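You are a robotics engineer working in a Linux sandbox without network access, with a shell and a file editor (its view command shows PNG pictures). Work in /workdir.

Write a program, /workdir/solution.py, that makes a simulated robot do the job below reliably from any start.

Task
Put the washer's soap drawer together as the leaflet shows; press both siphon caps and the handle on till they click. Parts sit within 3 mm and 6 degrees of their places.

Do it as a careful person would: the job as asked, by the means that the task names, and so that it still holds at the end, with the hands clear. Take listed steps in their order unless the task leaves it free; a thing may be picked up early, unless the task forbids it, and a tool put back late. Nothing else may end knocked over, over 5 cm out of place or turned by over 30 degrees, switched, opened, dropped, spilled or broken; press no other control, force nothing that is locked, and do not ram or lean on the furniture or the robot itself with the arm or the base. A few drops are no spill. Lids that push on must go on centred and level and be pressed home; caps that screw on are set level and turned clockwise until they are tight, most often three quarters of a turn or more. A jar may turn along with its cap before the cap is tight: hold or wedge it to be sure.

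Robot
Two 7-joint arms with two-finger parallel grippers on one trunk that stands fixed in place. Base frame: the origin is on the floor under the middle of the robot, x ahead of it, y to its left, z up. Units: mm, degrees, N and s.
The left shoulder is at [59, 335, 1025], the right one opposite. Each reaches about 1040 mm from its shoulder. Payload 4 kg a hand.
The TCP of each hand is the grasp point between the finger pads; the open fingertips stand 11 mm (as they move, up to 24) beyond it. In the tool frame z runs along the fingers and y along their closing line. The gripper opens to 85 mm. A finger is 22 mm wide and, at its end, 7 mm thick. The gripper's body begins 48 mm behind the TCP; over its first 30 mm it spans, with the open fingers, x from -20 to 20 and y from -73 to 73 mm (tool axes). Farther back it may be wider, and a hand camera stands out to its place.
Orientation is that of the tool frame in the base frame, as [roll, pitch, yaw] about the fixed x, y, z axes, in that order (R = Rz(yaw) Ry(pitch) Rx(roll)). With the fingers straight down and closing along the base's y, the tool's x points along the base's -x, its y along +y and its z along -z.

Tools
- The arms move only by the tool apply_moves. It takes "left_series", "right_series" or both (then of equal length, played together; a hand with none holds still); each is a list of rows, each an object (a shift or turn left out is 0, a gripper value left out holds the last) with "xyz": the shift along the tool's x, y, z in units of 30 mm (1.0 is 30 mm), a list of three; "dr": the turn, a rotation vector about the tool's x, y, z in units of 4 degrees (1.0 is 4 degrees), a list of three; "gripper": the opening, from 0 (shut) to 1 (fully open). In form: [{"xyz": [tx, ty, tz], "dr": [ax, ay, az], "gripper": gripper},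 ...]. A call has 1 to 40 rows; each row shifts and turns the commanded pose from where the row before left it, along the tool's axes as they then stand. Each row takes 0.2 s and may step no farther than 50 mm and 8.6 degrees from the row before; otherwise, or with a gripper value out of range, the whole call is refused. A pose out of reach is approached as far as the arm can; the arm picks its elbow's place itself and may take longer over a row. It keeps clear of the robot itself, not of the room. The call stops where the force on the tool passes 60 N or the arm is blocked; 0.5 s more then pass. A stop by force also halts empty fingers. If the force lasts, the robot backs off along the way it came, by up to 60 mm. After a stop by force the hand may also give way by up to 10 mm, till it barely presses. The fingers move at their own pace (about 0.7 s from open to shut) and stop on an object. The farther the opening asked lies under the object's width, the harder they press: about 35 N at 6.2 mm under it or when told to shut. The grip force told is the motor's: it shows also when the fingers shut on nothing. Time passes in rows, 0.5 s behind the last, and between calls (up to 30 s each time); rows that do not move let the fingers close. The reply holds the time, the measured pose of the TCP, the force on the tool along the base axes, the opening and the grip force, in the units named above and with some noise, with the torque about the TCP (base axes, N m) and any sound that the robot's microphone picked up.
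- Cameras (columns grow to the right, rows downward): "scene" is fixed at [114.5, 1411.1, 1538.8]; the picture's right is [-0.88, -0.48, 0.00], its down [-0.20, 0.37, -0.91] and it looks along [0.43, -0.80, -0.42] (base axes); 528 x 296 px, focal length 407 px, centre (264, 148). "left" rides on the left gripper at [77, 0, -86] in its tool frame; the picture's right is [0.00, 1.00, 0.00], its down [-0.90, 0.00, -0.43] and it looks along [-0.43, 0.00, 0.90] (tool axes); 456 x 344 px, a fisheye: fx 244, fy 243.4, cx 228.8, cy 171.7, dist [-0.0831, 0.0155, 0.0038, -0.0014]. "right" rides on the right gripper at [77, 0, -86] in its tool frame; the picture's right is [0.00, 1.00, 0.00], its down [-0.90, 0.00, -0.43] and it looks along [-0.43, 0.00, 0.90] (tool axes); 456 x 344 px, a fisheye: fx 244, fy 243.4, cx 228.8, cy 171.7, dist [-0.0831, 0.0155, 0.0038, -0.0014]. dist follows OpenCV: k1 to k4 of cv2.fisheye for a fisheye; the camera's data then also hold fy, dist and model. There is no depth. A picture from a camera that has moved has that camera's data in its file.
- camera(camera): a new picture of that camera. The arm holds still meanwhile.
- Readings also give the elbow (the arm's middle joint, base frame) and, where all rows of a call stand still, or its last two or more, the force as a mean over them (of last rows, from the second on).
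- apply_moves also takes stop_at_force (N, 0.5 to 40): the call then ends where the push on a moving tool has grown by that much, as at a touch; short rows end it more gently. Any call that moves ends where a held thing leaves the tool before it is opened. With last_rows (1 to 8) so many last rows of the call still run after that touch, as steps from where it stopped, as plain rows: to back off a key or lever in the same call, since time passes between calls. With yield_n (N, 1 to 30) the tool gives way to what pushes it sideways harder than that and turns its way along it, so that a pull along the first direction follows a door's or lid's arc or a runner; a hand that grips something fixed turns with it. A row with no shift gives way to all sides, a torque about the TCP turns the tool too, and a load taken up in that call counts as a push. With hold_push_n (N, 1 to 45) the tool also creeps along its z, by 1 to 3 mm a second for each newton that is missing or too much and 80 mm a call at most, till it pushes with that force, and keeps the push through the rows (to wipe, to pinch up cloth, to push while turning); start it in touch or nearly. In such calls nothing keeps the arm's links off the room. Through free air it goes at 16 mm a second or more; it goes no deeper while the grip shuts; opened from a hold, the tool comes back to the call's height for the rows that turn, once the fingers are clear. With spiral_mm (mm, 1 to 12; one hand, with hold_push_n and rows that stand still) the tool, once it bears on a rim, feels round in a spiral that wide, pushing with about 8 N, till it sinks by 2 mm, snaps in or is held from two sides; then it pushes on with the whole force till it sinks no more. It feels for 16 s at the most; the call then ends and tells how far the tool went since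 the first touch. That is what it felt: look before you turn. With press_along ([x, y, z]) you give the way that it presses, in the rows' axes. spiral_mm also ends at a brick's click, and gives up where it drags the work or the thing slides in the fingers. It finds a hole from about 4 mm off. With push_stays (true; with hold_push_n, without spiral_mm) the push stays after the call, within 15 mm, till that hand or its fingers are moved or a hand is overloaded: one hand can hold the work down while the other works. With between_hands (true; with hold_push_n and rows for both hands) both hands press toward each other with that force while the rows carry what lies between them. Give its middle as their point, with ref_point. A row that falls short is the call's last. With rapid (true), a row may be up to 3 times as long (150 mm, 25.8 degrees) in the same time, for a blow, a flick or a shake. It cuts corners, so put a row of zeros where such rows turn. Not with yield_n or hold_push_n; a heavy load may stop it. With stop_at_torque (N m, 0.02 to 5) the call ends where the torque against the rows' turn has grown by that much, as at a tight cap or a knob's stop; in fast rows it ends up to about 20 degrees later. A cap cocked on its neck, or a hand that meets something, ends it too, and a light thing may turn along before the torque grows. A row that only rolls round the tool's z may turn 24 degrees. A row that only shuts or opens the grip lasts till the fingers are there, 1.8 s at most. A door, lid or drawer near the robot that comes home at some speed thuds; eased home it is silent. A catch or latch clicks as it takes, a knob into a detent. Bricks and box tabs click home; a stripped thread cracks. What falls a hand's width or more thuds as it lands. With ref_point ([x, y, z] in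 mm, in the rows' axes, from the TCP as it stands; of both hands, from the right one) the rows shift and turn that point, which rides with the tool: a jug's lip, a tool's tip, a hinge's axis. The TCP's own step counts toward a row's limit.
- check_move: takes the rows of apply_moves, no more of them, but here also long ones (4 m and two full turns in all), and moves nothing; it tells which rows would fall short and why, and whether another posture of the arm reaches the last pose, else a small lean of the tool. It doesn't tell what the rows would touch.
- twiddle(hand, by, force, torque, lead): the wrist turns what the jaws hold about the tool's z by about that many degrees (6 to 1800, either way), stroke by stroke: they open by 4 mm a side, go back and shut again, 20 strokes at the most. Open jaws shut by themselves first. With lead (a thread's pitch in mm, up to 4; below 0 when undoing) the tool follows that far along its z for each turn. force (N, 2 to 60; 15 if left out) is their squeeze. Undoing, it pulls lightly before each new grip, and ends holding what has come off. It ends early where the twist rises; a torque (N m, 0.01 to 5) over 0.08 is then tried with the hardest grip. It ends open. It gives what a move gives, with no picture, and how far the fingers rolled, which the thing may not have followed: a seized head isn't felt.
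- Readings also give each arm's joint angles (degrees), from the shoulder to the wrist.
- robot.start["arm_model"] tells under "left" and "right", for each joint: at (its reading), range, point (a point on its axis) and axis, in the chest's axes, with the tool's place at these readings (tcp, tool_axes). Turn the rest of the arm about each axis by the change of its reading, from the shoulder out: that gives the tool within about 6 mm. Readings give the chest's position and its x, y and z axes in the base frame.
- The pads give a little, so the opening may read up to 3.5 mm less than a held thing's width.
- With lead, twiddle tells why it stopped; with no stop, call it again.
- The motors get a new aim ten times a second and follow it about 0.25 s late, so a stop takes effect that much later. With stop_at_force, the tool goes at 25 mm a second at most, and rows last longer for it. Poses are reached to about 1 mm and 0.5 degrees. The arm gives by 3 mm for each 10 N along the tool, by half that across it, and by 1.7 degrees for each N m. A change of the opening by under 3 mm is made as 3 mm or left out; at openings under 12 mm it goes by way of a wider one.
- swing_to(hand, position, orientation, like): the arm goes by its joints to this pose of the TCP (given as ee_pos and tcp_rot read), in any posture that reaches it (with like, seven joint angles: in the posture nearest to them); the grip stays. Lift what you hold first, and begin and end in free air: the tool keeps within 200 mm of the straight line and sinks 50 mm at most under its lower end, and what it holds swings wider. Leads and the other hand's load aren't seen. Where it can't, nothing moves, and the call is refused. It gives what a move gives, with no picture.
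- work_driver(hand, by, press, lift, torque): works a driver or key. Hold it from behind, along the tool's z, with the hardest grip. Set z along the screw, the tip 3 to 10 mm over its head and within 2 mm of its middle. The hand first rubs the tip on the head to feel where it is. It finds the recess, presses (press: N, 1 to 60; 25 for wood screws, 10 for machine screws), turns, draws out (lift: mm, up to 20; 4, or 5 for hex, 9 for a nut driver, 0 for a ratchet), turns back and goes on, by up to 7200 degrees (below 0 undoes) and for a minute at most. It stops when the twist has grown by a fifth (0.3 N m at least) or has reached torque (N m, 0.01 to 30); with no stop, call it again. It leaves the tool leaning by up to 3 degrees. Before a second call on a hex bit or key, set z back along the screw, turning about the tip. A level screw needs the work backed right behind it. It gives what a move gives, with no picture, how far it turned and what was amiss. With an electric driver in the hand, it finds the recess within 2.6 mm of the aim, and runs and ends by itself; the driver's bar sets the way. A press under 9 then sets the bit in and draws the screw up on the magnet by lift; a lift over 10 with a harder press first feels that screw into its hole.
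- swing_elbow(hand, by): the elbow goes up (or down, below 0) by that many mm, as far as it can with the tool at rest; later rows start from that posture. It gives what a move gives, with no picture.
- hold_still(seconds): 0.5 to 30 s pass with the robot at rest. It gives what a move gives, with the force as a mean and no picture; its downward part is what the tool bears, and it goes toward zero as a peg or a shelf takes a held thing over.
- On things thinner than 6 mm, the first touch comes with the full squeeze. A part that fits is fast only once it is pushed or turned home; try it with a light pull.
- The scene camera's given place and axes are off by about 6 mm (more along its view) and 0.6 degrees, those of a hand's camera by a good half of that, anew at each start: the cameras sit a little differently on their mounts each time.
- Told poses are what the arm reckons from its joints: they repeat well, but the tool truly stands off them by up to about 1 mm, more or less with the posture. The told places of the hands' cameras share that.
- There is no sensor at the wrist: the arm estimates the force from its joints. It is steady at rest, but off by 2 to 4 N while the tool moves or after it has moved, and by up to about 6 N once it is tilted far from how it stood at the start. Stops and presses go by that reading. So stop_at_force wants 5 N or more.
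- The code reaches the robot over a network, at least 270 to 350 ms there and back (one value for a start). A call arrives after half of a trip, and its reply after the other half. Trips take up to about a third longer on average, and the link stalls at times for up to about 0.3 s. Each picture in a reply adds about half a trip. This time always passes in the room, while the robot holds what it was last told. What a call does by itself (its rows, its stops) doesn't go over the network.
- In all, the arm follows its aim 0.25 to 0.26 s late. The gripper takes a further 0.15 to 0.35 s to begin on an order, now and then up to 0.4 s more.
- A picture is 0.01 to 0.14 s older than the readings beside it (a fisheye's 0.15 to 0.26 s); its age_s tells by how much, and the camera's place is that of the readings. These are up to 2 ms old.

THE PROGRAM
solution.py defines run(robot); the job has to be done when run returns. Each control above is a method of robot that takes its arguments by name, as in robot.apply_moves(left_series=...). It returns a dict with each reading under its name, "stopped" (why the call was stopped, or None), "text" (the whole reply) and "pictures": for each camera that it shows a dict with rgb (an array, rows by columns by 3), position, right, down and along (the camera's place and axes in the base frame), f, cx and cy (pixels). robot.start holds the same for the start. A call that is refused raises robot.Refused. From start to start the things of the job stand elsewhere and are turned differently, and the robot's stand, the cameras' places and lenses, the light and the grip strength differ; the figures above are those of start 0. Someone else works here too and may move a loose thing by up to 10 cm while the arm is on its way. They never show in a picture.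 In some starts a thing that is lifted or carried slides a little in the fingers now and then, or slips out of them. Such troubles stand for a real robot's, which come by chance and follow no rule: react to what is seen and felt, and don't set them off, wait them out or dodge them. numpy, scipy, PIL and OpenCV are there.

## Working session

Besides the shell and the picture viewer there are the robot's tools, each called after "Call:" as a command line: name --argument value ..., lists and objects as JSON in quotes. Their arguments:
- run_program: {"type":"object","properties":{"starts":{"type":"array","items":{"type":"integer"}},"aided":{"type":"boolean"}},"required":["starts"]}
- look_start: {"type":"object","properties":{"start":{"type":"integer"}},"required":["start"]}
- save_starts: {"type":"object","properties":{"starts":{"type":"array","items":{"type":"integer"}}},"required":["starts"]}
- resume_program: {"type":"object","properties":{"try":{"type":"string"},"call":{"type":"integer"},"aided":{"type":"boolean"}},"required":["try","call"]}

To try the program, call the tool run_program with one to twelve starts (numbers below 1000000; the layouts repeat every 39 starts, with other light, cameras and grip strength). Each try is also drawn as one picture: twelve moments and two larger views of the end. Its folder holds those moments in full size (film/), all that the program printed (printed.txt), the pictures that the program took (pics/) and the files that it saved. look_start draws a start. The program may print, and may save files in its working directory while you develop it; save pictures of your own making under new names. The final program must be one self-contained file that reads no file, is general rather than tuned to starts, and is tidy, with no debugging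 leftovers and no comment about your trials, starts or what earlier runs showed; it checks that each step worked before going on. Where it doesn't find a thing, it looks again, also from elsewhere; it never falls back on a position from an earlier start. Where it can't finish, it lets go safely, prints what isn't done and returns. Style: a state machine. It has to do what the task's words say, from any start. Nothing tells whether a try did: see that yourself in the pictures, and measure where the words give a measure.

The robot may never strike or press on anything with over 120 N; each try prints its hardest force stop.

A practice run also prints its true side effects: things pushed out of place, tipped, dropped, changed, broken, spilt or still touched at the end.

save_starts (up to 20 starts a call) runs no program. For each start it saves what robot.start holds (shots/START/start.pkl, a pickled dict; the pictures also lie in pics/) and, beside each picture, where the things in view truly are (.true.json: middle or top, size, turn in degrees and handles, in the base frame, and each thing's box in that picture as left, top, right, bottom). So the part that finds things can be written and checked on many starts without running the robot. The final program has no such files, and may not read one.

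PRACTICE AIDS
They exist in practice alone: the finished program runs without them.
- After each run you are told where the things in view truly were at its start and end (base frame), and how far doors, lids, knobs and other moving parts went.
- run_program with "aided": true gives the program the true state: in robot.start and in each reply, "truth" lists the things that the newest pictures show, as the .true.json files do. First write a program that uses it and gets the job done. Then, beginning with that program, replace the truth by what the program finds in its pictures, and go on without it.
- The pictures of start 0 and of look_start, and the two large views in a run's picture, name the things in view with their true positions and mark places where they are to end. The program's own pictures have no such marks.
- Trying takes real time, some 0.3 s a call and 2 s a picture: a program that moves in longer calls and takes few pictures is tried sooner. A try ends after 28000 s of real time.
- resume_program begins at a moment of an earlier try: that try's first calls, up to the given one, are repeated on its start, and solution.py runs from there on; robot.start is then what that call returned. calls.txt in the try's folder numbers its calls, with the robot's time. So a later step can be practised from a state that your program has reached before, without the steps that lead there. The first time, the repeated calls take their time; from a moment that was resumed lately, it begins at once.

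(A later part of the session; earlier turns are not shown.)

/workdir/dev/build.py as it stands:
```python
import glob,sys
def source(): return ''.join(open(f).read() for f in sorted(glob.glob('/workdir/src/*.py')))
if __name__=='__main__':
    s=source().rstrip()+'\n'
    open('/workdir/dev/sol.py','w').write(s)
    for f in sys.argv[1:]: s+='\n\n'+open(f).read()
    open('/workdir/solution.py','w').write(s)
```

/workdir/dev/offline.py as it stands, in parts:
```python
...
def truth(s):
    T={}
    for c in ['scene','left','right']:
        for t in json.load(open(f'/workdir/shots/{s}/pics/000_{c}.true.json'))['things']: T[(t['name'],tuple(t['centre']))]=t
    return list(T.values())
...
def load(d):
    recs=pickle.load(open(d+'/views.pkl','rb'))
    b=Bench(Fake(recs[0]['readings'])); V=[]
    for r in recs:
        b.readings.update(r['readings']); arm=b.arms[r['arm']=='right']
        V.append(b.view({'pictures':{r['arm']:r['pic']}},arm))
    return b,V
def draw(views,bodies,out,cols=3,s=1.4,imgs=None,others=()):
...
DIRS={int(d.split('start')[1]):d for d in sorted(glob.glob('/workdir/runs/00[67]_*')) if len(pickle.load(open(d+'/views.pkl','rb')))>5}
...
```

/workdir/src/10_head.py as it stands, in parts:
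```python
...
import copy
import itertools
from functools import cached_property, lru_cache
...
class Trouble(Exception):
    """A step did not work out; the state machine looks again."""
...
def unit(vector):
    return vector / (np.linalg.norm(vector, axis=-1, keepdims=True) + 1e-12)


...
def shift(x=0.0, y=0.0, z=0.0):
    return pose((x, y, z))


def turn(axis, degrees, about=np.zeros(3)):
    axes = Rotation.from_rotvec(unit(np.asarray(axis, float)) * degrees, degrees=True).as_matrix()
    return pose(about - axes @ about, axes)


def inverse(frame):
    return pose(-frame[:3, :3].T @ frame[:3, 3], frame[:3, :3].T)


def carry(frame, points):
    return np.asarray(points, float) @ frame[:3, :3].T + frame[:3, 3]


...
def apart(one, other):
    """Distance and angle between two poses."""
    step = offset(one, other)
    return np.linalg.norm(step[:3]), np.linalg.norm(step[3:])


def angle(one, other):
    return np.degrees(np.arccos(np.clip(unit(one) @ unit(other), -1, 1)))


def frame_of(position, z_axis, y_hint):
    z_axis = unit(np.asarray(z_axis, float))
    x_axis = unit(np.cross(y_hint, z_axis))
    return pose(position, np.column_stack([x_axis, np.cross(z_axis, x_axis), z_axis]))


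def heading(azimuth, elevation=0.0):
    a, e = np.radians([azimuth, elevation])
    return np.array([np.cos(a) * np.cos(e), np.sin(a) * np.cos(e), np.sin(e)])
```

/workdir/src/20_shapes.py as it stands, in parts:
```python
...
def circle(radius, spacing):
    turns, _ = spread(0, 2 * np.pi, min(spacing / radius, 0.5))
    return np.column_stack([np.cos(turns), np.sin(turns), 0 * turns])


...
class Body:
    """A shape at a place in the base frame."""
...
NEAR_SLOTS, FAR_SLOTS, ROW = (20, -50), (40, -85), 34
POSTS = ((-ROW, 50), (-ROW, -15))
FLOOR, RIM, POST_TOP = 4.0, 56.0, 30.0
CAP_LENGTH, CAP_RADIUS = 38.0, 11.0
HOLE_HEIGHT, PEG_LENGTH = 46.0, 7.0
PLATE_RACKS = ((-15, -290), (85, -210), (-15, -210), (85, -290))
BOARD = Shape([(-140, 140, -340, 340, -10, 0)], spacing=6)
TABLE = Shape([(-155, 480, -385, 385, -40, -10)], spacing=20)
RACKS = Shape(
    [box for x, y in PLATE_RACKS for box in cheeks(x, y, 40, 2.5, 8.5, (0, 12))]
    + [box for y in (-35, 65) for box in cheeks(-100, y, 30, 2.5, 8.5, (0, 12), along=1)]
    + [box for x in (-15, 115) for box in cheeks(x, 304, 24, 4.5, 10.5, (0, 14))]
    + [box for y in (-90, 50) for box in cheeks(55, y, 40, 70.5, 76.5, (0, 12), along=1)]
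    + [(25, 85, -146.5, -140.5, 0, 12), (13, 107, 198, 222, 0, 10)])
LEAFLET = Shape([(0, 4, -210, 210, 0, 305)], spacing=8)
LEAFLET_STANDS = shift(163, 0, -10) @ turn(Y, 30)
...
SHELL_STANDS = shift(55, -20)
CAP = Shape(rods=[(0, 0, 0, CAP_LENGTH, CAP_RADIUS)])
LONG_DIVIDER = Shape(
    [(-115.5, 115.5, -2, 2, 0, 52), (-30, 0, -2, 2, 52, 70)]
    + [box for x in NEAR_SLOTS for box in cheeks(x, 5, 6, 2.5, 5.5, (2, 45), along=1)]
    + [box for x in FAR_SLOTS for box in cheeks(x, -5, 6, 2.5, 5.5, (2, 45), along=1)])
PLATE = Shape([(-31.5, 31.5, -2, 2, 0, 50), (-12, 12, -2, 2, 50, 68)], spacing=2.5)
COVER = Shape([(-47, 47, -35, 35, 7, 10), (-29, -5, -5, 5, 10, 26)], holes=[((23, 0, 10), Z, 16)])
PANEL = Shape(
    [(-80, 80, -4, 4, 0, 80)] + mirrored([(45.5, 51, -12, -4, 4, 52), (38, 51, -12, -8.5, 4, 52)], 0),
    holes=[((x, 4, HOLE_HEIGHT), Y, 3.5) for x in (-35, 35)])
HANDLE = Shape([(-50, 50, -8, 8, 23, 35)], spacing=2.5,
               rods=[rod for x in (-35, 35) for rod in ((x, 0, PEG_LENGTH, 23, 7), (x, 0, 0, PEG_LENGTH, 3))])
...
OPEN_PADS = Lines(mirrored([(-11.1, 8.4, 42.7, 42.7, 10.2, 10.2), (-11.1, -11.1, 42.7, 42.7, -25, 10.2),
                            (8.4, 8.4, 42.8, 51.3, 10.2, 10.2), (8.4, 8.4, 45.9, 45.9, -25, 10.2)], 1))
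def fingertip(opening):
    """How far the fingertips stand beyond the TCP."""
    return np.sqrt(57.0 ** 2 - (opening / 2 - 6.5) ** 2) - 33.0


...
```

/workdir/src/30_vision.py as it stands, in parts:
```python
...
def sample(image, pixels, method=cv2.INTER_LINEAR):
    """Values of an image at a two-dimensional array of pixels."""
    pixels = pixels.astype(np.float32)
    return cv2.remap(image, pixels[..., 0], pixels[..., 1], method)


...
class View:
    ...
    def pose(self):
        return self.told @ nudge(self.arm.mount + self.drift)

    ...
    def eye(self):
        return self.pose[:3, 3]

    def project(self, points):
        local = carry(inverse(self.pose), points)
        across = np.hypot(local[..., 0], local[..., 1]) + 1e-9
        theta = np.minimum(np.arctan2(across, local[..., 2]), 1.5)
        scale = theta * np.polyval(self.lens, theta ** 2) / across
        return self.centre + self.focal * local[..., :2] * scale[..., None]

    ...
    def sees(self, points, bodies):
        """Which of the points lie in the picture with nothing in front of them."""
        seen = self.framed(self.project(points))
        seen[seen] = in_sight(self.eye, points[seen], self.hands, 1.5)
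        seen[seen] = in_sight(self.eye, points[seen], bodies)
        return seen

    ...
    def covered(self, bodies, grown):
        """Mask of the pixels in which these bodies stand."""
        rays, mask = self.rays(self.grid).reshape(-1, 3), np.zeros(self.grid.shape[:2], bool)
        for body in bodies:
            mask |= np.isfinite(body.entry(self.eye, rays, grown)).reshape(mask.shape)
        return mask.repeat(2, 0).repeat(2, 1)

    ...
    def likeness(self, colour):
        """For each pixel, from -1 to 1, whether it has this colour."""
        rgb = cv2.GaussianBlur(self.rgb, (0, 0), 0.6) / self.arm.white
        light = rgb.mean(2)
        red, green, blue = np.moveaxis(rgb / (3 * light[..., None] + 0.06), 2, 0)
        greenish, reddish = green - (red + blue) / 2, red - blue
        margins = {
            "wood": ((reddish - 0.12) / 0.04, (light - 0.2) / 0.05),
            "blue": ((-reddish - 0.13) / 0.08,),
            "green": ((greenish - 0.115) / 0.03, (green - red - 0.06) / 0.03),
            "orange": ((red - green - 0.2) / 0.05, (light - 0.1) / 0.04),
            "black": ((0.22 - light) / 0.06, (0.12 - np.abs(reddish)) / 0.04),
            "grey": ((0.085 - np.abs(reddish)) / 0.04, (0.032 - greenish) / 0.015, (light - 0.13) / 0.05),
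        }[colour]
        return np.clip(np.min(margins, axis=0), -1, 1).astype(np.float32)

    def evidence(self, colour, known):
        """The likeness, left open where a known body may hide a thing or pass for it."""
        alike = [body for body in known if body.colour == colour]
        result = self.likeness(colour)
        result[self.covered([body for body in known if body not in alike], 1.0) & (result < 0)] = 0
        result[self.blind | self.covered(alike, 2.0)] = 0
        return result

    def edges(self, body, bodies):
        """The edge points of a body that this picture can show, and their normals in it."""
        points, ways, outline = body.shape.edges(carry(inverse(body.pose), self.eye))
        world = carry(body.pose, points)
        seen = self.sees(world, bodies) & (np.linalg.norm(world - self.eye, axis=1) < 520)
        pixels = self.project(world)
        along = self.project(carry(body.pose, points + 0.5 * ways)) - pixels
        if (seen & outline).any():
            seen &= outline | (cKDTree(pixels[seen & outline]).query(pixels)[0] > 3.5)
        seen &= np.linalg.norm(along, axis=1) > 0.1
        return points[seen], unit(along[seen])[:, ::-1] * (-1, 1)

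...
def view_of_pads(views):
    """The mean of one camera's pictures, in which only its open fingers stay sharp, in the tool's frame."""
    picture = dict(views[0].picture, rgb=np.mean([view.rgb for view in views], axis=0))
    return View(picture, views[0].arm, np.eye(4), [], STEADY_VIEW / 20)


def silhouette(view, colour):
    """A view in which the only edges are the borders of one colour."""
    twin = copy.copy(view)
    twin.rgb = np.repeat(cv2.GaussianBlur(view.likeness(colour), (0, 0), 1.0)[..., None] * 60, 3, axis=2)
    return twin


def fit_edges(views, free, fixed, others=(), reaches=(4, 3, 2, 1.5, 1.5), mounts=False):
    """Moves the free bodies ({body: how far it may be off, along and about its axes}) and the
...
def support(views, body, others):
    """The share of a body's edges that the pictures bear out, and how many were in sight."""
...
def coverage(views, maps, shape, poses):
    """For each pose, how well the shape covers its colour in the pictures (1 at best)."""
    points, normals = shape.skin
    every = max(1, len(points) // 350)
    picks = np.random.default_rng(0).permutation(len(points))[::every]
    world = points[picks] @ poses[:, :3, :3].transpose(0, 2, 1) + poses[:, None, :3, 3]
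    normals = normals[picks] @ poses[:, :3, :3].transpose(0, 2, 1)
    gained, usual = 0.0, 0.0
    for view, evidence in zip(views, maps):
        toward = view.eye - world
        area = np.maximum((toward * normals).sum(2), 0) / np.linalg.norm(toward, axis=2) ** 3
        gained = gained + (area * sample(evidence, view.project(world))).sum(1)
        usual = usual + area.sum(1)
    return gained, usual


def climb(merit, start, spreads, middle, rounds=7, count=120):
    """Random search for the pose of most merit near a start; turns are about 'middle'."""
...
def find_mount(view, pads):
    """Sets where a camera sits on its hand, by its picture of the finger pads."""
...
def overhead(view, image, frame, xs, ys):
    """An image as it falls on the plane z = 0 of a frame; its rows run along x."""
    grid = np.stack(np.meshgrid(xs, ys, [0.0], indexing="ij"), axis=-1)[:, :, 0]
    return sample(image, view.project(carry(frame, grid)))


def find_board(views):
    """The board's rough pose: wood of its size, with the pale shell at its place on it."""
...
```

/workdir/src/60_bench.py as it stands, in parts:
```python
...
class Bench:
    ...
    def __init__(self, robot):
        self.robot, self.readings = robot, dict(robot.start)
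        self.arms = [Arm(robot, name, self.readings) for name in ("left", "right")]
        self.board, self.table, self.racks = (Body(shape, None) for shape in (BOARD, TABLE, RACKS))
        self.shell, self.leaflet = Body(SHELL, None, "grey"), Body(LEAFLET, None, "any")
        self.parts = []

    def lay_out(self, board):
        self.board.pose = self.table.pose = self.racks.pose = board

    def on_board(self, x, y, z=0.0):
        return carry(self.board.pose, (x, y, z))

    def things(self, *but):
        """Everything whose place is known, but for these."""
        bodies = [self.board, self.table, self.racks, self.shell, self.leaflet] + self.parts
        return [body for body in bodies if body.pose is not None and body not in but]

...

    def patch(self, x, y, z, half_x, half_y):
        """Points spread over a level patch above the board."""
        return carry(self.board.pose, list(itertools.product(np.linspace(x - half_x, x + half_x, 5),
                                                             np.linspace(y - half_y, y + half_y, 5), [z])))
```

```bash
cd /workdir; python3 - <<'E'
p='/workdir/src/30_vision.py'; s=open(p).read()
old=s[s.index('            "wood": (('):s.index('        }[colour]')]
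s=s.replace(old,'''            "wood": ((reddish - 0.1) / 0.04, (light - 0.2) / 0.05),
            "blue": ((-reddish - 0.13) / 0.08,),
            "green": ((greenish - 0.1) / 0.03, (green - red - 0.04) / 0.03),
            "orange": ((reddish - 0.37) / 0.05, (red - green - 0.18) / 0.04, (light - 0.15) / 0.04),
            "black": ((0.21 - light) / 0.06,),
            "grey": ((0.1 - np.abs(reddish)) / 0.04, (0.02 - greenish) / 0.012, (light - 0.16) / 0.05),
''')
old=s[s.index('    def evidence('):s.index('    def edges(self, body')]
s=s.replace(old,'''    def evidence(self, colour, table, known):
        """The likeness over the table, left open where a known body may hide a thing or pass for it."""
        alike = [body for body in known if body.colour in (colour, "any")]
        result = self.likeness(colour)
        result[self.covered([body for body in known if body not in alike], 0.5) & (result < 0)] = 0
        result[~self.covered([table], 12.0) & (result > 0)] = 0
        result[self.blind | self.covered(alike, 2.0)] = 0
        return result

''')
s=s.replace('''    return gained, usual
''','''    return gained / usual
''')
open(p,'w').write(s)
E
cat > src/50_parts.py <<'E'
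# ------------------------------------------------------------------ the parts

Grip = namedtuple("Grip", "hold width cost")
LEANS = (0, -10, 10, -20, 20, -30, 30)
STEEP_LEANS = (0, -15, 15, -30, 30, -38, 38, -45, 45, -52, 52)
HALF_TURN = turn(Z, 180)


def pinches(point, closing, approach, width, depth, leans=(0,), cost=0.0):
    """Grips on a point of a part, leant about the closing line, with the camera on either side.
    The lowest corner of the fingertips goes 'depth' beyond the point."""
    for lean, side in itertools.product(leans, (1, -1)):
        forward = carry(turn(closing, lean), approach)
        beyond = (depth - 11 * abs(np.sin(np.radians(lean)))) / np.cos(np.radians(lean))
        tcp = np.asarray(point, float) - (fingertip(width) - beyond) * forward
        yield Grip(frame_of(tcp, forward, side * closing), width, cost + 0.15 * abs(lean))


def corner_first(half, side, top, lean):
    """The way into a gap that is a millimetre wider than the part: one corner dips in and is
    laid against its wall, and the other then swings down past the opposite wall."""
    leant = turn(Y, side * lean, about=side * half * X)
    touch = side * (1.0 - 4.5 * np.tan(np.radians(lean)))
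    return [shift(-side * 2.5, 0, top + 7) @ leant, shift(-side * 2.5, 0, top - 4.5) @ leant,
            shift(touch, 0, top - 4.5) @ leant, shift(side, 0, top - 4.5), shift(0, 0, top - 8)]


class Part(Body):
    """A part of the kit: how it can lie, how it is held, and how it goes to its place."""

    rests = (turn(X, 90), turn(X, -90))
    twins = (np.eye(4),)
    push = -Z
    clicks = False

    def __init__(self, name, shape, colour, goal, home=None):
        super().__init__(shape, None, colour)
        self.name, self.goal, self.home = name, goal, home
        self.fitted = self.clicked = False

    @property
    def down(self):
        """The way down, in the part's own axes."""
        return -self.pose[2, :3]

    def grips(self):
        """Grips with which it can go to its place."""
        return []

    def shifting_grips(self):
        """Grips with which it can be put down elsewhere."""
        return self.grips()

    def set_downs(self):
        """Ways to put it down from which it is easier to take, each with what it costs."""
        return [(np.eye(4), 0.0)]

    def entry_path(self):
        """The poses, counted from its goal, through which it is led in."""
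        raise NotImplementedError

    def miss(self, shell):
        """How far it is from its place, in mm and in degrees."""
        goal = shell.pose @ self.goal @ pose(self.shape.middle)
        return min(apart(goal, self.pose @ twin @ pose(self.shape.middle))[::-1] for twin in self.twins)[::-1]


class Cap(Part):
    """A siphon cap; its z runs from the open end to the closed one."""

    rests = (turn(X, 90), np.eye(4))
    twins = tuple(turn(Z, yaw) for yaw in range(0, 360, 30))
    clicks = True

    def grips(self):
        if self.down[2] > -0.95:
            return []
        return [grip for yaw in range(0, 180, 30)
                for grip in pinches((0, 0, 26), heading(yaw), -Z, 2 * CAP_RADIUS, 6, LEANS[:5])]

    def shifting_grips(self):
        if abs(self.down[2]) > 0.8:
            down = Z * np.sign(self.down[2])
            return [grip for yaw in range(0, 180, 30) for grip in
                    pinches(self.shape.middle - 4 * down, heading(yaw), down, 2 * CAP_RADIUS, 10, STEEP_LEANS)]
        grips, level = [], unit(self.down * (1, 1, 0))
        for roll, height in itertools.product((0, -12, 12, -24, 24), (21, 27, 14, 32, 8)):
            down = carry(turn(Z, roll), level)
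            grips += pinches((0, 0, height), np.cross(Z, down), down, 2 * CAP_RADIUS, 8.5 - abs(roll) / 4,
                             STEEP_LEANS, 0.4 * abs(roll) + 0.4 * abs(height - 21))
        return grips + list(pinches(self.shape.middle, Z, level, CAP_LENGTH, 8, LEANS, 12))

    def set_downs(self):
        return [(np.eye(4), 0.0), (frame_of((0, 0, 0), Y, unit(np.cross(Y, X))) @ self.rolled_level(), 60.0)]

    def rolled_level(self):
        """The turn about its axis that brings the side on which it lies to +y."""
        return turn(Z, 90 - np.degrees(np.arctan2(self.down[1], self.down[0])))

    def entry_path(self):
        return [shift(z=POST_TOP - FLOOR + 7), shift(z=POST_TOP - FLOOR - 8)]

    def miss(self, shell):
        goal = shell.pose @ self.goal
        return np.linalg.norm(carry(goal, self.shape.middle) - self.middle), angle(goal[:3, 2], self.pose[:3, 2])

    def bore(self, view, others):
        """How plainly the picture shows the open end at z = 0 (above 0) or at the other end (below 0)."""
        for height, sign in ((0, 1), (CAP_LENGTH, -1)):
            middle, rim = (carry(self.pose, circle(1, 0.4) * radius + height * Z) for radius in (2.0, 8.7))
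            facing = unit(view.eye - middle.mean(0)) @ self.pose[:3, 2] * -sign
            if facing > 0.4 and view.sees(np.vstack([middle, rim]), others).mean() > 0.85:
                inner, outer = (np.median(sample(view.rgb, view.project(ring)[None]).mean(2)) for ring in (middle, rim))
                return sign * np.clip((0.78 - inner / outer) / 0.15, -1, 1)
        return 0.0


class Divider(Part):
    """A plate that is held by its tab and slides down between ribs."""

    def __init__(self, name, shape, colour, goal, home):
        super().__init__(name, shape, colour, goal, home)
        self.twins = (np.eye(4), HALF_TURN) if shape is PLATE else (np.eye(4),)

    def grips(self):
        if self.down[2] > -0.9:
            return []
        tab = self.shape.boxes[1]
        return list(pinches(tab.mean(1), Y, -Z, 4, 11, LEANS))

    def entry_path(self):
        if self.shape is PLATE:
            return corner_first(self.shape.high[0], np.sign(self.goal[0, 3]), RIM - FLOOR, 8.0)
        return corner_first(self.shape.high[0], -1, RIM - FLOOR, 2.4)


class Cover(Part):
    rests = (np.eye(4),)

    def grips(self):
        knob = self.shape.boxes[1].mean(1)
        return list(pinches(knob, Y, -Z, 10, 5.5, LEANS[:5])) + list(pinches(knob, X, -Z, 24, 5.5, LEANS[:5], 8))

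    def entry_path(self):
        return [shift(z=14), shift(z=4)]


class Panel(Part):
    def grips(self):
        if self.down[2] > -0.9:
            return []
        return list(pinches((0, 0, 71), Y, -Z, 8, 9, LEANS[:5]))

    def entry_path(self):
        """One end is laid against the rail's face, and that end's hook goes over the rail first."""
        leant = turn(Y, 4.0, about=45.5 * X)
        return [shift(2, 2.5, 62) @ leant, shift(2, 2.5, 51.2) @ leant, shift(2, -0.7, 51.2) @ leant,
                shift(2, -0.7, 46.5) @ leant, shift(-1.3, -0.7, 46.5) @ leant, shift(-1, -0.7, 46.5), shift(z=42)]


class Handle(Part):
    """Its z runs from the tips of the pegs to the back of the bar."""

    rests = (turn(X, 90), np.eye(4), turn(X, 180))
    twins = (np.eye(4), HALF_TURN)
    push = -Y
    clicks = True

    def grips(self):
        if abs(self.down[1]) < 0.85:
            return []
        return list(pinches((0, 0, 29), Z, Y * np.sign(self.down[1]), 12, 1.0))

    def shifting_grips(self):
        spots = (0, -14, 14)
        if abs(self.down[2]) > 0.75:
            down = Z * np.sign(self.down[2])
            return [grip for x in spots for grip in pinches((x, 0, 29), Y, down, 16, 4, LEANS, 0.2 * abs(x))]
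        down = Y * np.sign(self.down[1])
        return ([grip for x in spots for grip in pinches((x, 0, 29), Z, down, 12, 5, LEANS, 0.2 * abs(x))]
                + [grip for x in (-35, 35) for grip in pinches((x, 0, 10.5), X, down, 14, 5, LEANS[:3], 10)])

    def set_downs(self):
        """Flat on its side; one that stands on its pegs is leant over until it will lie down."""
        if abs(self.down[2]) > 0.75:
            base = np.eye(4) if self.down[2] < 0 else turn(X, 180)
            return [(turn(X, lean) @ base, 0.0) for lean in ((-35, 35) if self.down[2] < 0 else (-50, 50))]
        return [(turn(X, -90) @ twin, 0.0) for twin in self.twins]

    def entry_path(self):
        return [shift(z=PEG_LENGTH + 5), shift(z=PEG_LENGTH - 2.5)]


def kit():
    """The parts in the order of the leaflet, with their goals in the shell's frame and their racks."""
    racks = [shift(x, y) for x, y in PLATE_RACKS]
    panel = shift(0, 132.5, 0)
    return ([Cap("siphon cap", CAP, "blue", shift(x, y, FLOOR)) for x, y in POSTS[::-1]] + [
        Divider("long divider", LONG_DIVIDER, "grey", shift(z=FLOOR) @ turn(Z, 90), shift(-100, -20) @ turn(Z, 90)),
        Divider("short divider", PLATE, "green", shift(-ROW, NEAR_SLOTS[0], FLOOR), racks[1]),
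        Divider("short divider", PLATE, "green", shift(-ROW, NEAR_SLOTS[1], FLOOR), racks[0]),
        Divider("sieve", PLATE, "black", shift(ROW, FAR_SLOTS[1], FLOOR), racks[2]),
        Divider("gel flap", PLATE, "orange", shift(ROW, FAR_SLOTS[0], FLOOR), racks[3]),
        Cover("softener cover", COVER, "blue", shift(-35, 73, RIM - 7) @ turn(Z, -90)),
        Panel("front panel", PANEL, "grey", panel, shift(50, 304)),
        Handle("handle", HANDLE, "grey", panel @ shift(0, 4 - PEG_LENGTH, HOLE_HEIGHT) @ turn(X, -90))])
E
sed -i 's/^import itertools$/import itertools\nfrom collections import namedtuple/' src/10_head.py
cat >> src/60_bench.py <<'E'

    # ---- finding things

    def find_kit(self, views):
        """Sets the cameras' places and colours, and the places of the board, the shell and the leaflet."""
        pads = Body(OPEN_PADS, np.eye(4))
        pad_views = [view_of_pads([view for view in views if view.arm is arm]) for arm in self.arms]
        for view in pad_views:
            find_mount(view, pads)
        fit_edges([silhouette(view, "wood") for view in views], {self.board: np.array([15, 15, 15, 0.01, 0.01, 3])},
                  [], [self.shell], reaches=(24, 18, 12, 8, 6, 4))
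        self.shell.pose = self.board.pose @ SHELL_STANDS
        fit_edges(views + pad_views, {self.shell: np.array([3, 3, 3, 0.01, 0.01, 1])}, [pads],
                  reaches=(6, 5, 4, 3, 2, 2, 1.5, 1.5), mounts=True)
        if support(views, self.shell, [])[0] < 0.62:
            raise Trouble("the drawer's shell is not plain to see")
        self.lay_out(self.shell.pose @ inverse(SHELL_STANDS))
        floor = self.patch(*SHELL_STANDS[:2, 3], FLOOR + 0.5, 55, 100, 12)
        for arm in self.arms:
            tones = np.vstack([sample(view.rgb, view.project(floor)[None])[0][view.sees(floor, [self.shell])]
                               for view in views if view.arm is arm])
            tint = tones[np.argsort(tones.sum(1))[:len(tones) // 3]].mean(0)
            arm.white = tint / tint.mean() * np.median(tones)
        places = [self.board.pose @ shift(x, y) @ LEAFLET_STANDS for x in (0, 7) for y in range(-140, 100, 4)]
        self.leaflet.pose = max(places, key=lambda place: support(views, Body(LEAFLET, place), [self.shell])[0])

    def evidence(self, part, views):
        known = self.things(part, self.board, self.table)
        return [view.evidence(part.colour, self.table, known) for view in views]

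    def watching(self, views, maps, point):
        """The views, and their maps, that have a point in sight and near enough."""
        pairs = [(view, seen) for view, seen in zip(views, maps) if np.linalg.norm(view.eye - point) < 450
                 and view.sees(point[None], [self.shell])[0]]
        return [view for view, _ in pairs], [seen for _, seen in pairs]

    def resting(self, shape, axes, x, y):
        """The pose of a shape that is turned so and has its middle over a point of the board."""
        frame = pose(axes=axes[:3, :3]) @ pose(-shape.middle)
        ground = 0.0 if abs(x) < BOARD.high[0] and abs(y) < BOARD.high[1] else TABLE.high[2]
        return self.board.pose @ shift(x, y, ground - carry(frame, shape.hull)[:, 2].min()) @ frame

    def guesses(self, part, views, maps):
        """Poses of a part that cover the biggest patches of its colour."""
        xs, ys = np.arange(TABLE.low[0], 300, 4.0), np.arange(TABLE.low[1], TABLE.high[1], 4.0)
        plan = sum(overhead(view, np.maximum(seen, 0), self.board.pose @ shift(z=10), xs, ys)
                   for view, seen in zip(views, maps))
        size = np.linalg.norm(part.shape.high - part.shape.low)
        plan = cv2.GaussianBlur(plan, (0, 0), size / 28)
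        for _ in range(4):
            row, column = np.unravel_index(plan.argmax(), plan.shape)
            near = self.watching(views, maps, self.on_board(xs[row], ys[column], 12))
            if plan.max() > 0.08 and near[0]:
                for rest in part.rests:
                    poses = np.array([self.resting(part.shape, turn(Z, yaw) @ rest, xs[row], ys[column])
                                      for yaw in range(0, 360, 15)])
                    merits = coverage(*near, part.shape, poses)
                    for start in (merits.argmax(), (merits.argmax() + 12) % 24):
                        yield climb(lambda tries: coverage(*near, part.shape, tries), poses[start],
                                    (size / 12,) * 3 + (10, 10, 10), part.shape.middle)
            cv2.circle(plan, (int(column), int(row)), int(size / 8), 0, -1)

    def refine(self, part, views, maps, start):
        """Fits a part from a rough pose, and tells how well the pictures bear that out (1 at best)."""
        part.pose = start
        views, maps = self.watching(views, maps, part.middle)
        if not views:
            return 0.0
        others = self.things(part)
        fit_edges(views, {part: np.array([3, 3, 3, 5, 5, 5])}, [], others, reaches=(5, 4, 3, 2, 1.5, 1.5))
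        share, count = support(views, part, others)
        cover = coverage(views, maps, part.shape, part.pose[None])[0]
        return share * min(count / 40, 1) * np.clip(cover / 0.4, 0, 1)

    def spot(self, part, views):
        """Looks for a part in the pictures, first where it was; its pose is None if it is not there."""
        maps, found = self.evidence(part, views), [(0.0, None)]
        if part.pose is not None:
            found.append((self.refine(part, views, maps, part.pose), part.pose))
        if found[-1][0] < 0.7:
            for start, merit in sorted(self.guesses(part, views, maps), key=lambda guess: -guess[1])[:4]:
                if merit > 0.15:
                    found.append((self.refine(part, views, maps, start), part.pose))
        self.merits = [round(m, 2) for m, _ in found[1:]]
        merit, place = max(found, key=lambda result: result[0])
        part.pose = place if merit > 0.45 else None
        return part.pose is not None
E
python3 - <<'E'
p='/workdir/src/60_bench.py'; s=open(p).read()
old=s[s.index("    def patch("):s.index("    # ---- finding things")]
s=s.replace(old,'''    def patch(self, x, y, z, half_x, half_y, count=5):
        """Points spread over a level patch above the board."""
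        steps = np.linspace(-1, 1, count)
        return carry(self.board.pose, [(x + i * half_x, y + j * half_y, z) for i in steps for j in steps])

''').replace("self.parts = []","self.parts = kit()")
s=s.replace('''self.board, self.table, self.racks = (Body(shape, None) for shape in (BOARD, TABLE, RACKS))''','''self.board, self.table, self.racks = Body(BOARD, None), Body(TABLE, None), Body(RACKS, None, "black")''')
open(p,'w').write(s)
p='/workdir/src/50_parts.py'; s=open(p).read()
open(p,'w').write(s)
E
cd dev; cat > t_find.py <<'E'
from offline import *
sel=[int(a) for a in sys.argv[1:]]
for s,d in sorted(DIRS.items()):
    if sel and s not in sel: continue
    b,V=load(d); TT=truth(s); t0=time.time()
    b.lay_out(find_board(V[:2])); b.shell.pose=b.board.pose@SHELL_STANDS
    b.find_kit(V); V=V[2:]; t1=time.time()
    lf=[t for t in TT if 'leaflet' in t['name']]
    print('start',s,'leaflet',(b.leaflet.middle-lf[0]['centre']).round() if lf else None,round(t1-t0,1))
    for p in b.parts:
        if p.home is not None: p.pose=b.board.pose@p.home
    for p in sorted(b.parts,key=lambda p:(p.home is None,-len(p.shape.hull))):
        t0=time.time(); ok=b.spot(p,V)
        c=[t for t in TT if p.name in t['name']]
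        if ok:
            e=min([p.middle-t['centre'] for t in c],key=np.linalg.norm) if c else np.zeros(3)
        if p.home is None or not ok or len(b.merits)>1 or np.abs(e).max()>4.9: print('   ',p.name,e.round(1) if ok else 'NOT FOUND',p.down.round(2) if ok else '',b.merits,round(time.time()-t0,1))
    if sel: draw(V,[p for p in b.parts if p.pose is not None]+[b.leaflet,b.racks],f'../tmp/f{s}.png',4,1,others=[b.shell])
E
python3 t_find.py
```

```text
start 0 leaflet None 11.5
    sieve NOT FOUND  [np.float64(0.05)] 5.4
    softener cover [-0.4  1.3  2.5] [-0.02 -0.03 -1.  ] [np.float64(0.29), np.float64(0.62), np.float64(0.86), np.float64(0.62)] 3.0
    handle [-257.3 -441.9   -9. ] [ 0.03 -0.41 -0.91] [np.float64(0.36), np.float64(0.51), np.float64(0.41), np.float64(0.28)] 4.1
    siphon cap [-0.7  0.6  0.9] [ 0.01 -0.94 -0.33] [np.float64(0.82), np.float64(0.83), np.float64(0.82), np.float64(0.84)] 4.0
    siphon cap [-0.7  0.5  0.4] [-0.08 -1.   -0.  ] [np.float64(0.89), np.float64(0.9), np.float64(0.89), np.float64(0.89)] 4.6
start 1 leaflet None 7.9
    sieve NOT FOUND  [np.float64(0.02)] 4.7
    softener cover [-1.3  1.2  2.1] [ 0.02 -0.03 -1.  ] [np.float64(0.4), np.float64(0.9), np.float64(0.69), np.float64(0.69)] 3.7
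    handle [15.5  2.7 -9.5] [-0.06 -0.4  -0.92] [np.float64(0.55), np.float64(0.56), np.float64(0.49), np.float64(0.51)] 5.1
    siphon cap [-1.8 -0.3  0.4] [-0.21 -0.98 -0.  ] [np.float64(0.72), np.float64(0.77), np.float64(0.72), np.float64(0.7)] 4.2
    siphon cap [-0.6 -0.3 -0.6] [-0. -1.  0.] [np.float64(0.89), np.float64(0.88), np.float64(0.88), np.float64(0.89)] 5.7
start 2 leaflet [-16.   8.  -1.] 6.9
    sieve NOT FOUND  [np.float64(0.02)] 4.2
    softener cover [-0.1 -0.9  1.6] [-0.01 -0.01 -1.  ] [np.float64(0.88), np.float64(0.71), np.float64(0.89), np.float64(0.32)] 2.7
    handle NOT FOUND  [np.float64(0.39), np.float64(0.42), np.float64(0.28), np.float64(0.34)] 3.6
    siphon cap [-0.5  0.6  0.5] [-0.02 -0.96  0.28] [np.float64(0.88), np.float64(0.84), np.float64(0.89), np.float64(0.78)] 3.6
    siphon cap [-0.1  0.1  0.7] [ 0.31 -0.95  0.01] [np.float64(0.83), np.float64(0.84), np.float64(0.87), np.float64(0.85)] 4.7
start 6 leaflet [-16.   4.  -2.] 7.2
    sieve NOT FOUND  [np.float64(0.1)] 4.9
    softener cover NOT FOUND  [np.float64(0.31), np.float64(0.34), np.float64(0.32), np.float64(0.26)] 3.6
    handle [ 0.8 -0.2 -1.6] [ 0.01 -1.   -0.1 ] [np.float64(0.32), np.float64(0.51), np.float64(0.44), np.float64(0.74)] 6.2
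    siphon cap NOT FOUND  [np.float64(0.34), np.float64(0.29), np.float64(0.2), np.float64(0.37)] 6.6
    siphon cap NOT FOUND  [np.float64(0.23), np.float64(0.24), np.float64(0.33), np.float64(0.33)] 6.4
start 10 leaflet [-16.  -9.  -2.] 7.4
    sieve NOT FOUND  [np.float64(0.0), np.float64(0.05)] 5.6
    softener cover [  1.1  -1.6 -13.4] [ 0.12 -0.52 -0.84] [np.float64(0.54), np.float64(0.41), np.float64(0.44), np.float64(0.37)] 2.9
    handle [-1.2  1.3 -2.1] [ 0.01 -1.    0.01] [np.float64(0.45), np.float64(0.46), np.float64(0.78), np.float64(0.5)] 3.8
    siphon cap [-1.9 -0.9 -0.8] [-0.21  0.52 -0.83] [np.float64(0.67), np.float64(0.78), np.float64(0.75), np.float64(0.66)] 3.2
    siphon cap [ 37.5 261.5  -8.4] [-0.02 -1.    0.07] [np.float64(0.6), np.float64(0.58), np.float64(0.45), np.float64(0.55)] 4.2
start 12 leaflet [-16.  -3.  -2.] 7.5
    long divider [ 1.1  0.3 -0.3] [-0.   -0.04 -1.  ] [np.float64(0.68), np.float64(0.43), np.float64(0.31), np.float64(0.38), np.float64(0.52)] 4.2
    sieve NOT FOUND  [np.float64(0.3)] 4.0
    softener cover [-1.6  1.9  1.3] [ 0.09 -0.19 -0.98] [np.float64(0.41), np.float64(0.87), np.float64(0.53), np.float64(0.4)] 2.7
    handle [ 0.8  0.6 -0.8] [-0.01 -1.   -0.01] [np.float64(0.56), np.float64(0.75), np.float64(0.76), np.float64(0.57)] 5.9
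    siphon cap [ 0.4  1.6 -0.3] [ 0.25 -0.97 -0.01] [np.float64(0.81), np.float64(0.62), np.float64(0.85), np.float64(0.57)] 4.5
    siphon cap [0.7 0.9 0.9] [-0.41 -0.91  0.  ] [np.float64(0.7), np.float64(0.68), np.float64(0.57), np.float64(0.36)] 4.0
start 13 leaflet [-16.  -8.  -2.] 9.6
    sieve NOT FOUND  [np.float64(0.31)] 5.7
    softener cover [-0.4  0.9  2.4] [ 0.01 -0.03 -1.  ] [np.float64(0.9), np.float64(0.9), np.float64(0.64), np.float64(0.36)] 3.4
    handle [ 0.8  0.3 -0.7] [ 0.    0.02 -1.  ] [np.float64(0.8), np.float64(0.79), np.float64(0.82), np.float64(0.48)] 7.7
    siphon cap [-0.1  0.3 -0.6] [-0.01 -1.    0.03] [np.float64(0.56), np.float64(0.85), np.float64(0.87), np.float64(0.6)] 5.2
    siphon cap [-0.1  0.  -0.3] [-0.07 -1.    0.02] [np.float64(0.82), np.float64(0.81), np.float64(0.81), np.float64(0.83)] 5.8
start 17 leaflet None 7.6
    sieve NOT FOUND  [np.float64(0.32)] 5.9
    gel flap [-0.  -0.5 -5. ] [ 0.01 -0.01 -1.  ] [np.float64(0.88)] 1.6
    softener cover [-3.9 -1.  -7.8] [ 0.22 -0.04 -0.97] [np.float64(0.52), np.float64(0.71), np.float64(0.42), np.float64(0.69)] 4.4
    handle [-0.9  0.8 -0.9] [ 0.02 -0.06 -1.  ] [np.float64(0.74), np.float64(0.54), np.float64(0.74), np.float64(0.54)] 10.3
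    siphon cap [-0.9 -0.2  2.1] [-0.   -0.92  0.39] [np.float64(0.86), np.float64(0.86), np.float64(0.82), np.float64(0.82)] 7.9
    siphon cap [-0.6 -0.5 -0.1] [-0.28 -0.96 -0.03] [np.float64(0.87), np.float64(0.87), np.float64(0.88), np.float64(0.86)] 9.1
start 22 leaflet [-16.   4.  -2.] 13.0
    long divider [ 0.8  0.1 -0.7] [-0.   -0.09 -1.  ] [np.float64(0.68), np.float64(0.4), np.float64(0.32), np.float64(0.33), np.float64(0.18)] 6.3
    sieve NOT FOUND  [np.float64(0.35)] 6.7
    softener cover [-0.3 -0.1  2.4] [-0.    0.01 -1.  ] [np.float64(0.4), np.float64(0.45), np.float64(0.82), np.float64(0.64)] 5.4
    handle [-0.8  0.1 -2.3] [ 0.01 -0.99 -0.13] [np.float64(0.7), np.float64(0.52), np.float64(0.7), np.float64(0.48)] 8.7
    siphon cap [-0.6 -0.6 -1.7] [-0.19 -0.94  0.27] [np.float64(0.52), np.float64(0.46), np.float64(0.86), np.float64(0.87)] 4.1
    siphon cap [-0.3 -0.  -0.5] [-0.25 -0.97 -0.02] [np.float64(0.89), np.float64(0.89), np.float64(0.89), np.float64(0.9)] 4.7
start 25 leaflet [-8.  2. -2.] 12.4
    sieve NOT FOUND  [np.float64(0.27)] 7.4
    gel flap [ 0.6 -0.6 -5. ] [-0. -0. -1.] [np.float64(0.89)] 1.8
    softener cover [-18.6   6.8 -32.4] [ 0.51 -0.13 -0.85] [np.float64(0.66), np.float64(0.44), np.float64(0.54), np.float64(0.48)] 4.0
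    handle [ 0.6  1.6 -0.9] [ 0.   -0.98  0.18] [np.float64(0.82), np.float64(0.64), np.float64(0.63), np.float64(0.6)] 10.8
    siphon cap [0.7 0.1 1.4] [ 0.17 -0.98 -0.1 ] [np.float64(0.61), np.float64(0.62), np.float64(0.88), np.float64(0.88)] 7.4
    siphon cap [ 0.  -0.1 -1.1] [-0.34 -0.94  0.03] [np.float64(0.6), np.float64(0.88), np.float64(0.88), np.float64(0.44)] 7.8
start 28 leaflet [-16.  -7.  -3.] 12.0
    long divider [ 0.4 -1.1 -0.3] [-0.02 -0.06 -1.  ] [np.float64(0.62), np.float64(0.28), np.float64(0.54), np.float64(0.0), np.float64(0.0)] 5.9
    sieve NOT FOUND  [np.float64(0.22)] 4.7
    softener cover [-0.5 -0.9  1.8] [-0.01 -0.02 -1.  ] [np.float64(0.86), np.float64(0.65), np.float64(0.88), np.float64(0.25)] 3.3
    handle [ -1.1   6.7 -13. ] [ 0.    0.24 -0.97] [np.float64(0.67), np.float64(0.66), np.float64(0.75), np.float64(0.52)] 8.8
    siphon cap [-0.2 -0.2  0.7] [ 0.2  -0.98  0.06] [np.float64(0.81), np.float64(0.81), np.float64(0.81), np.float64(0.82)] 4.6
    siphon cap [-0.3  0.4 -0.4] [-0.13 -0.99  0.05] [np.float64(0.68), np.float64(0.9), np.float64(0.64), np.float64(0.59)] 5.7
```

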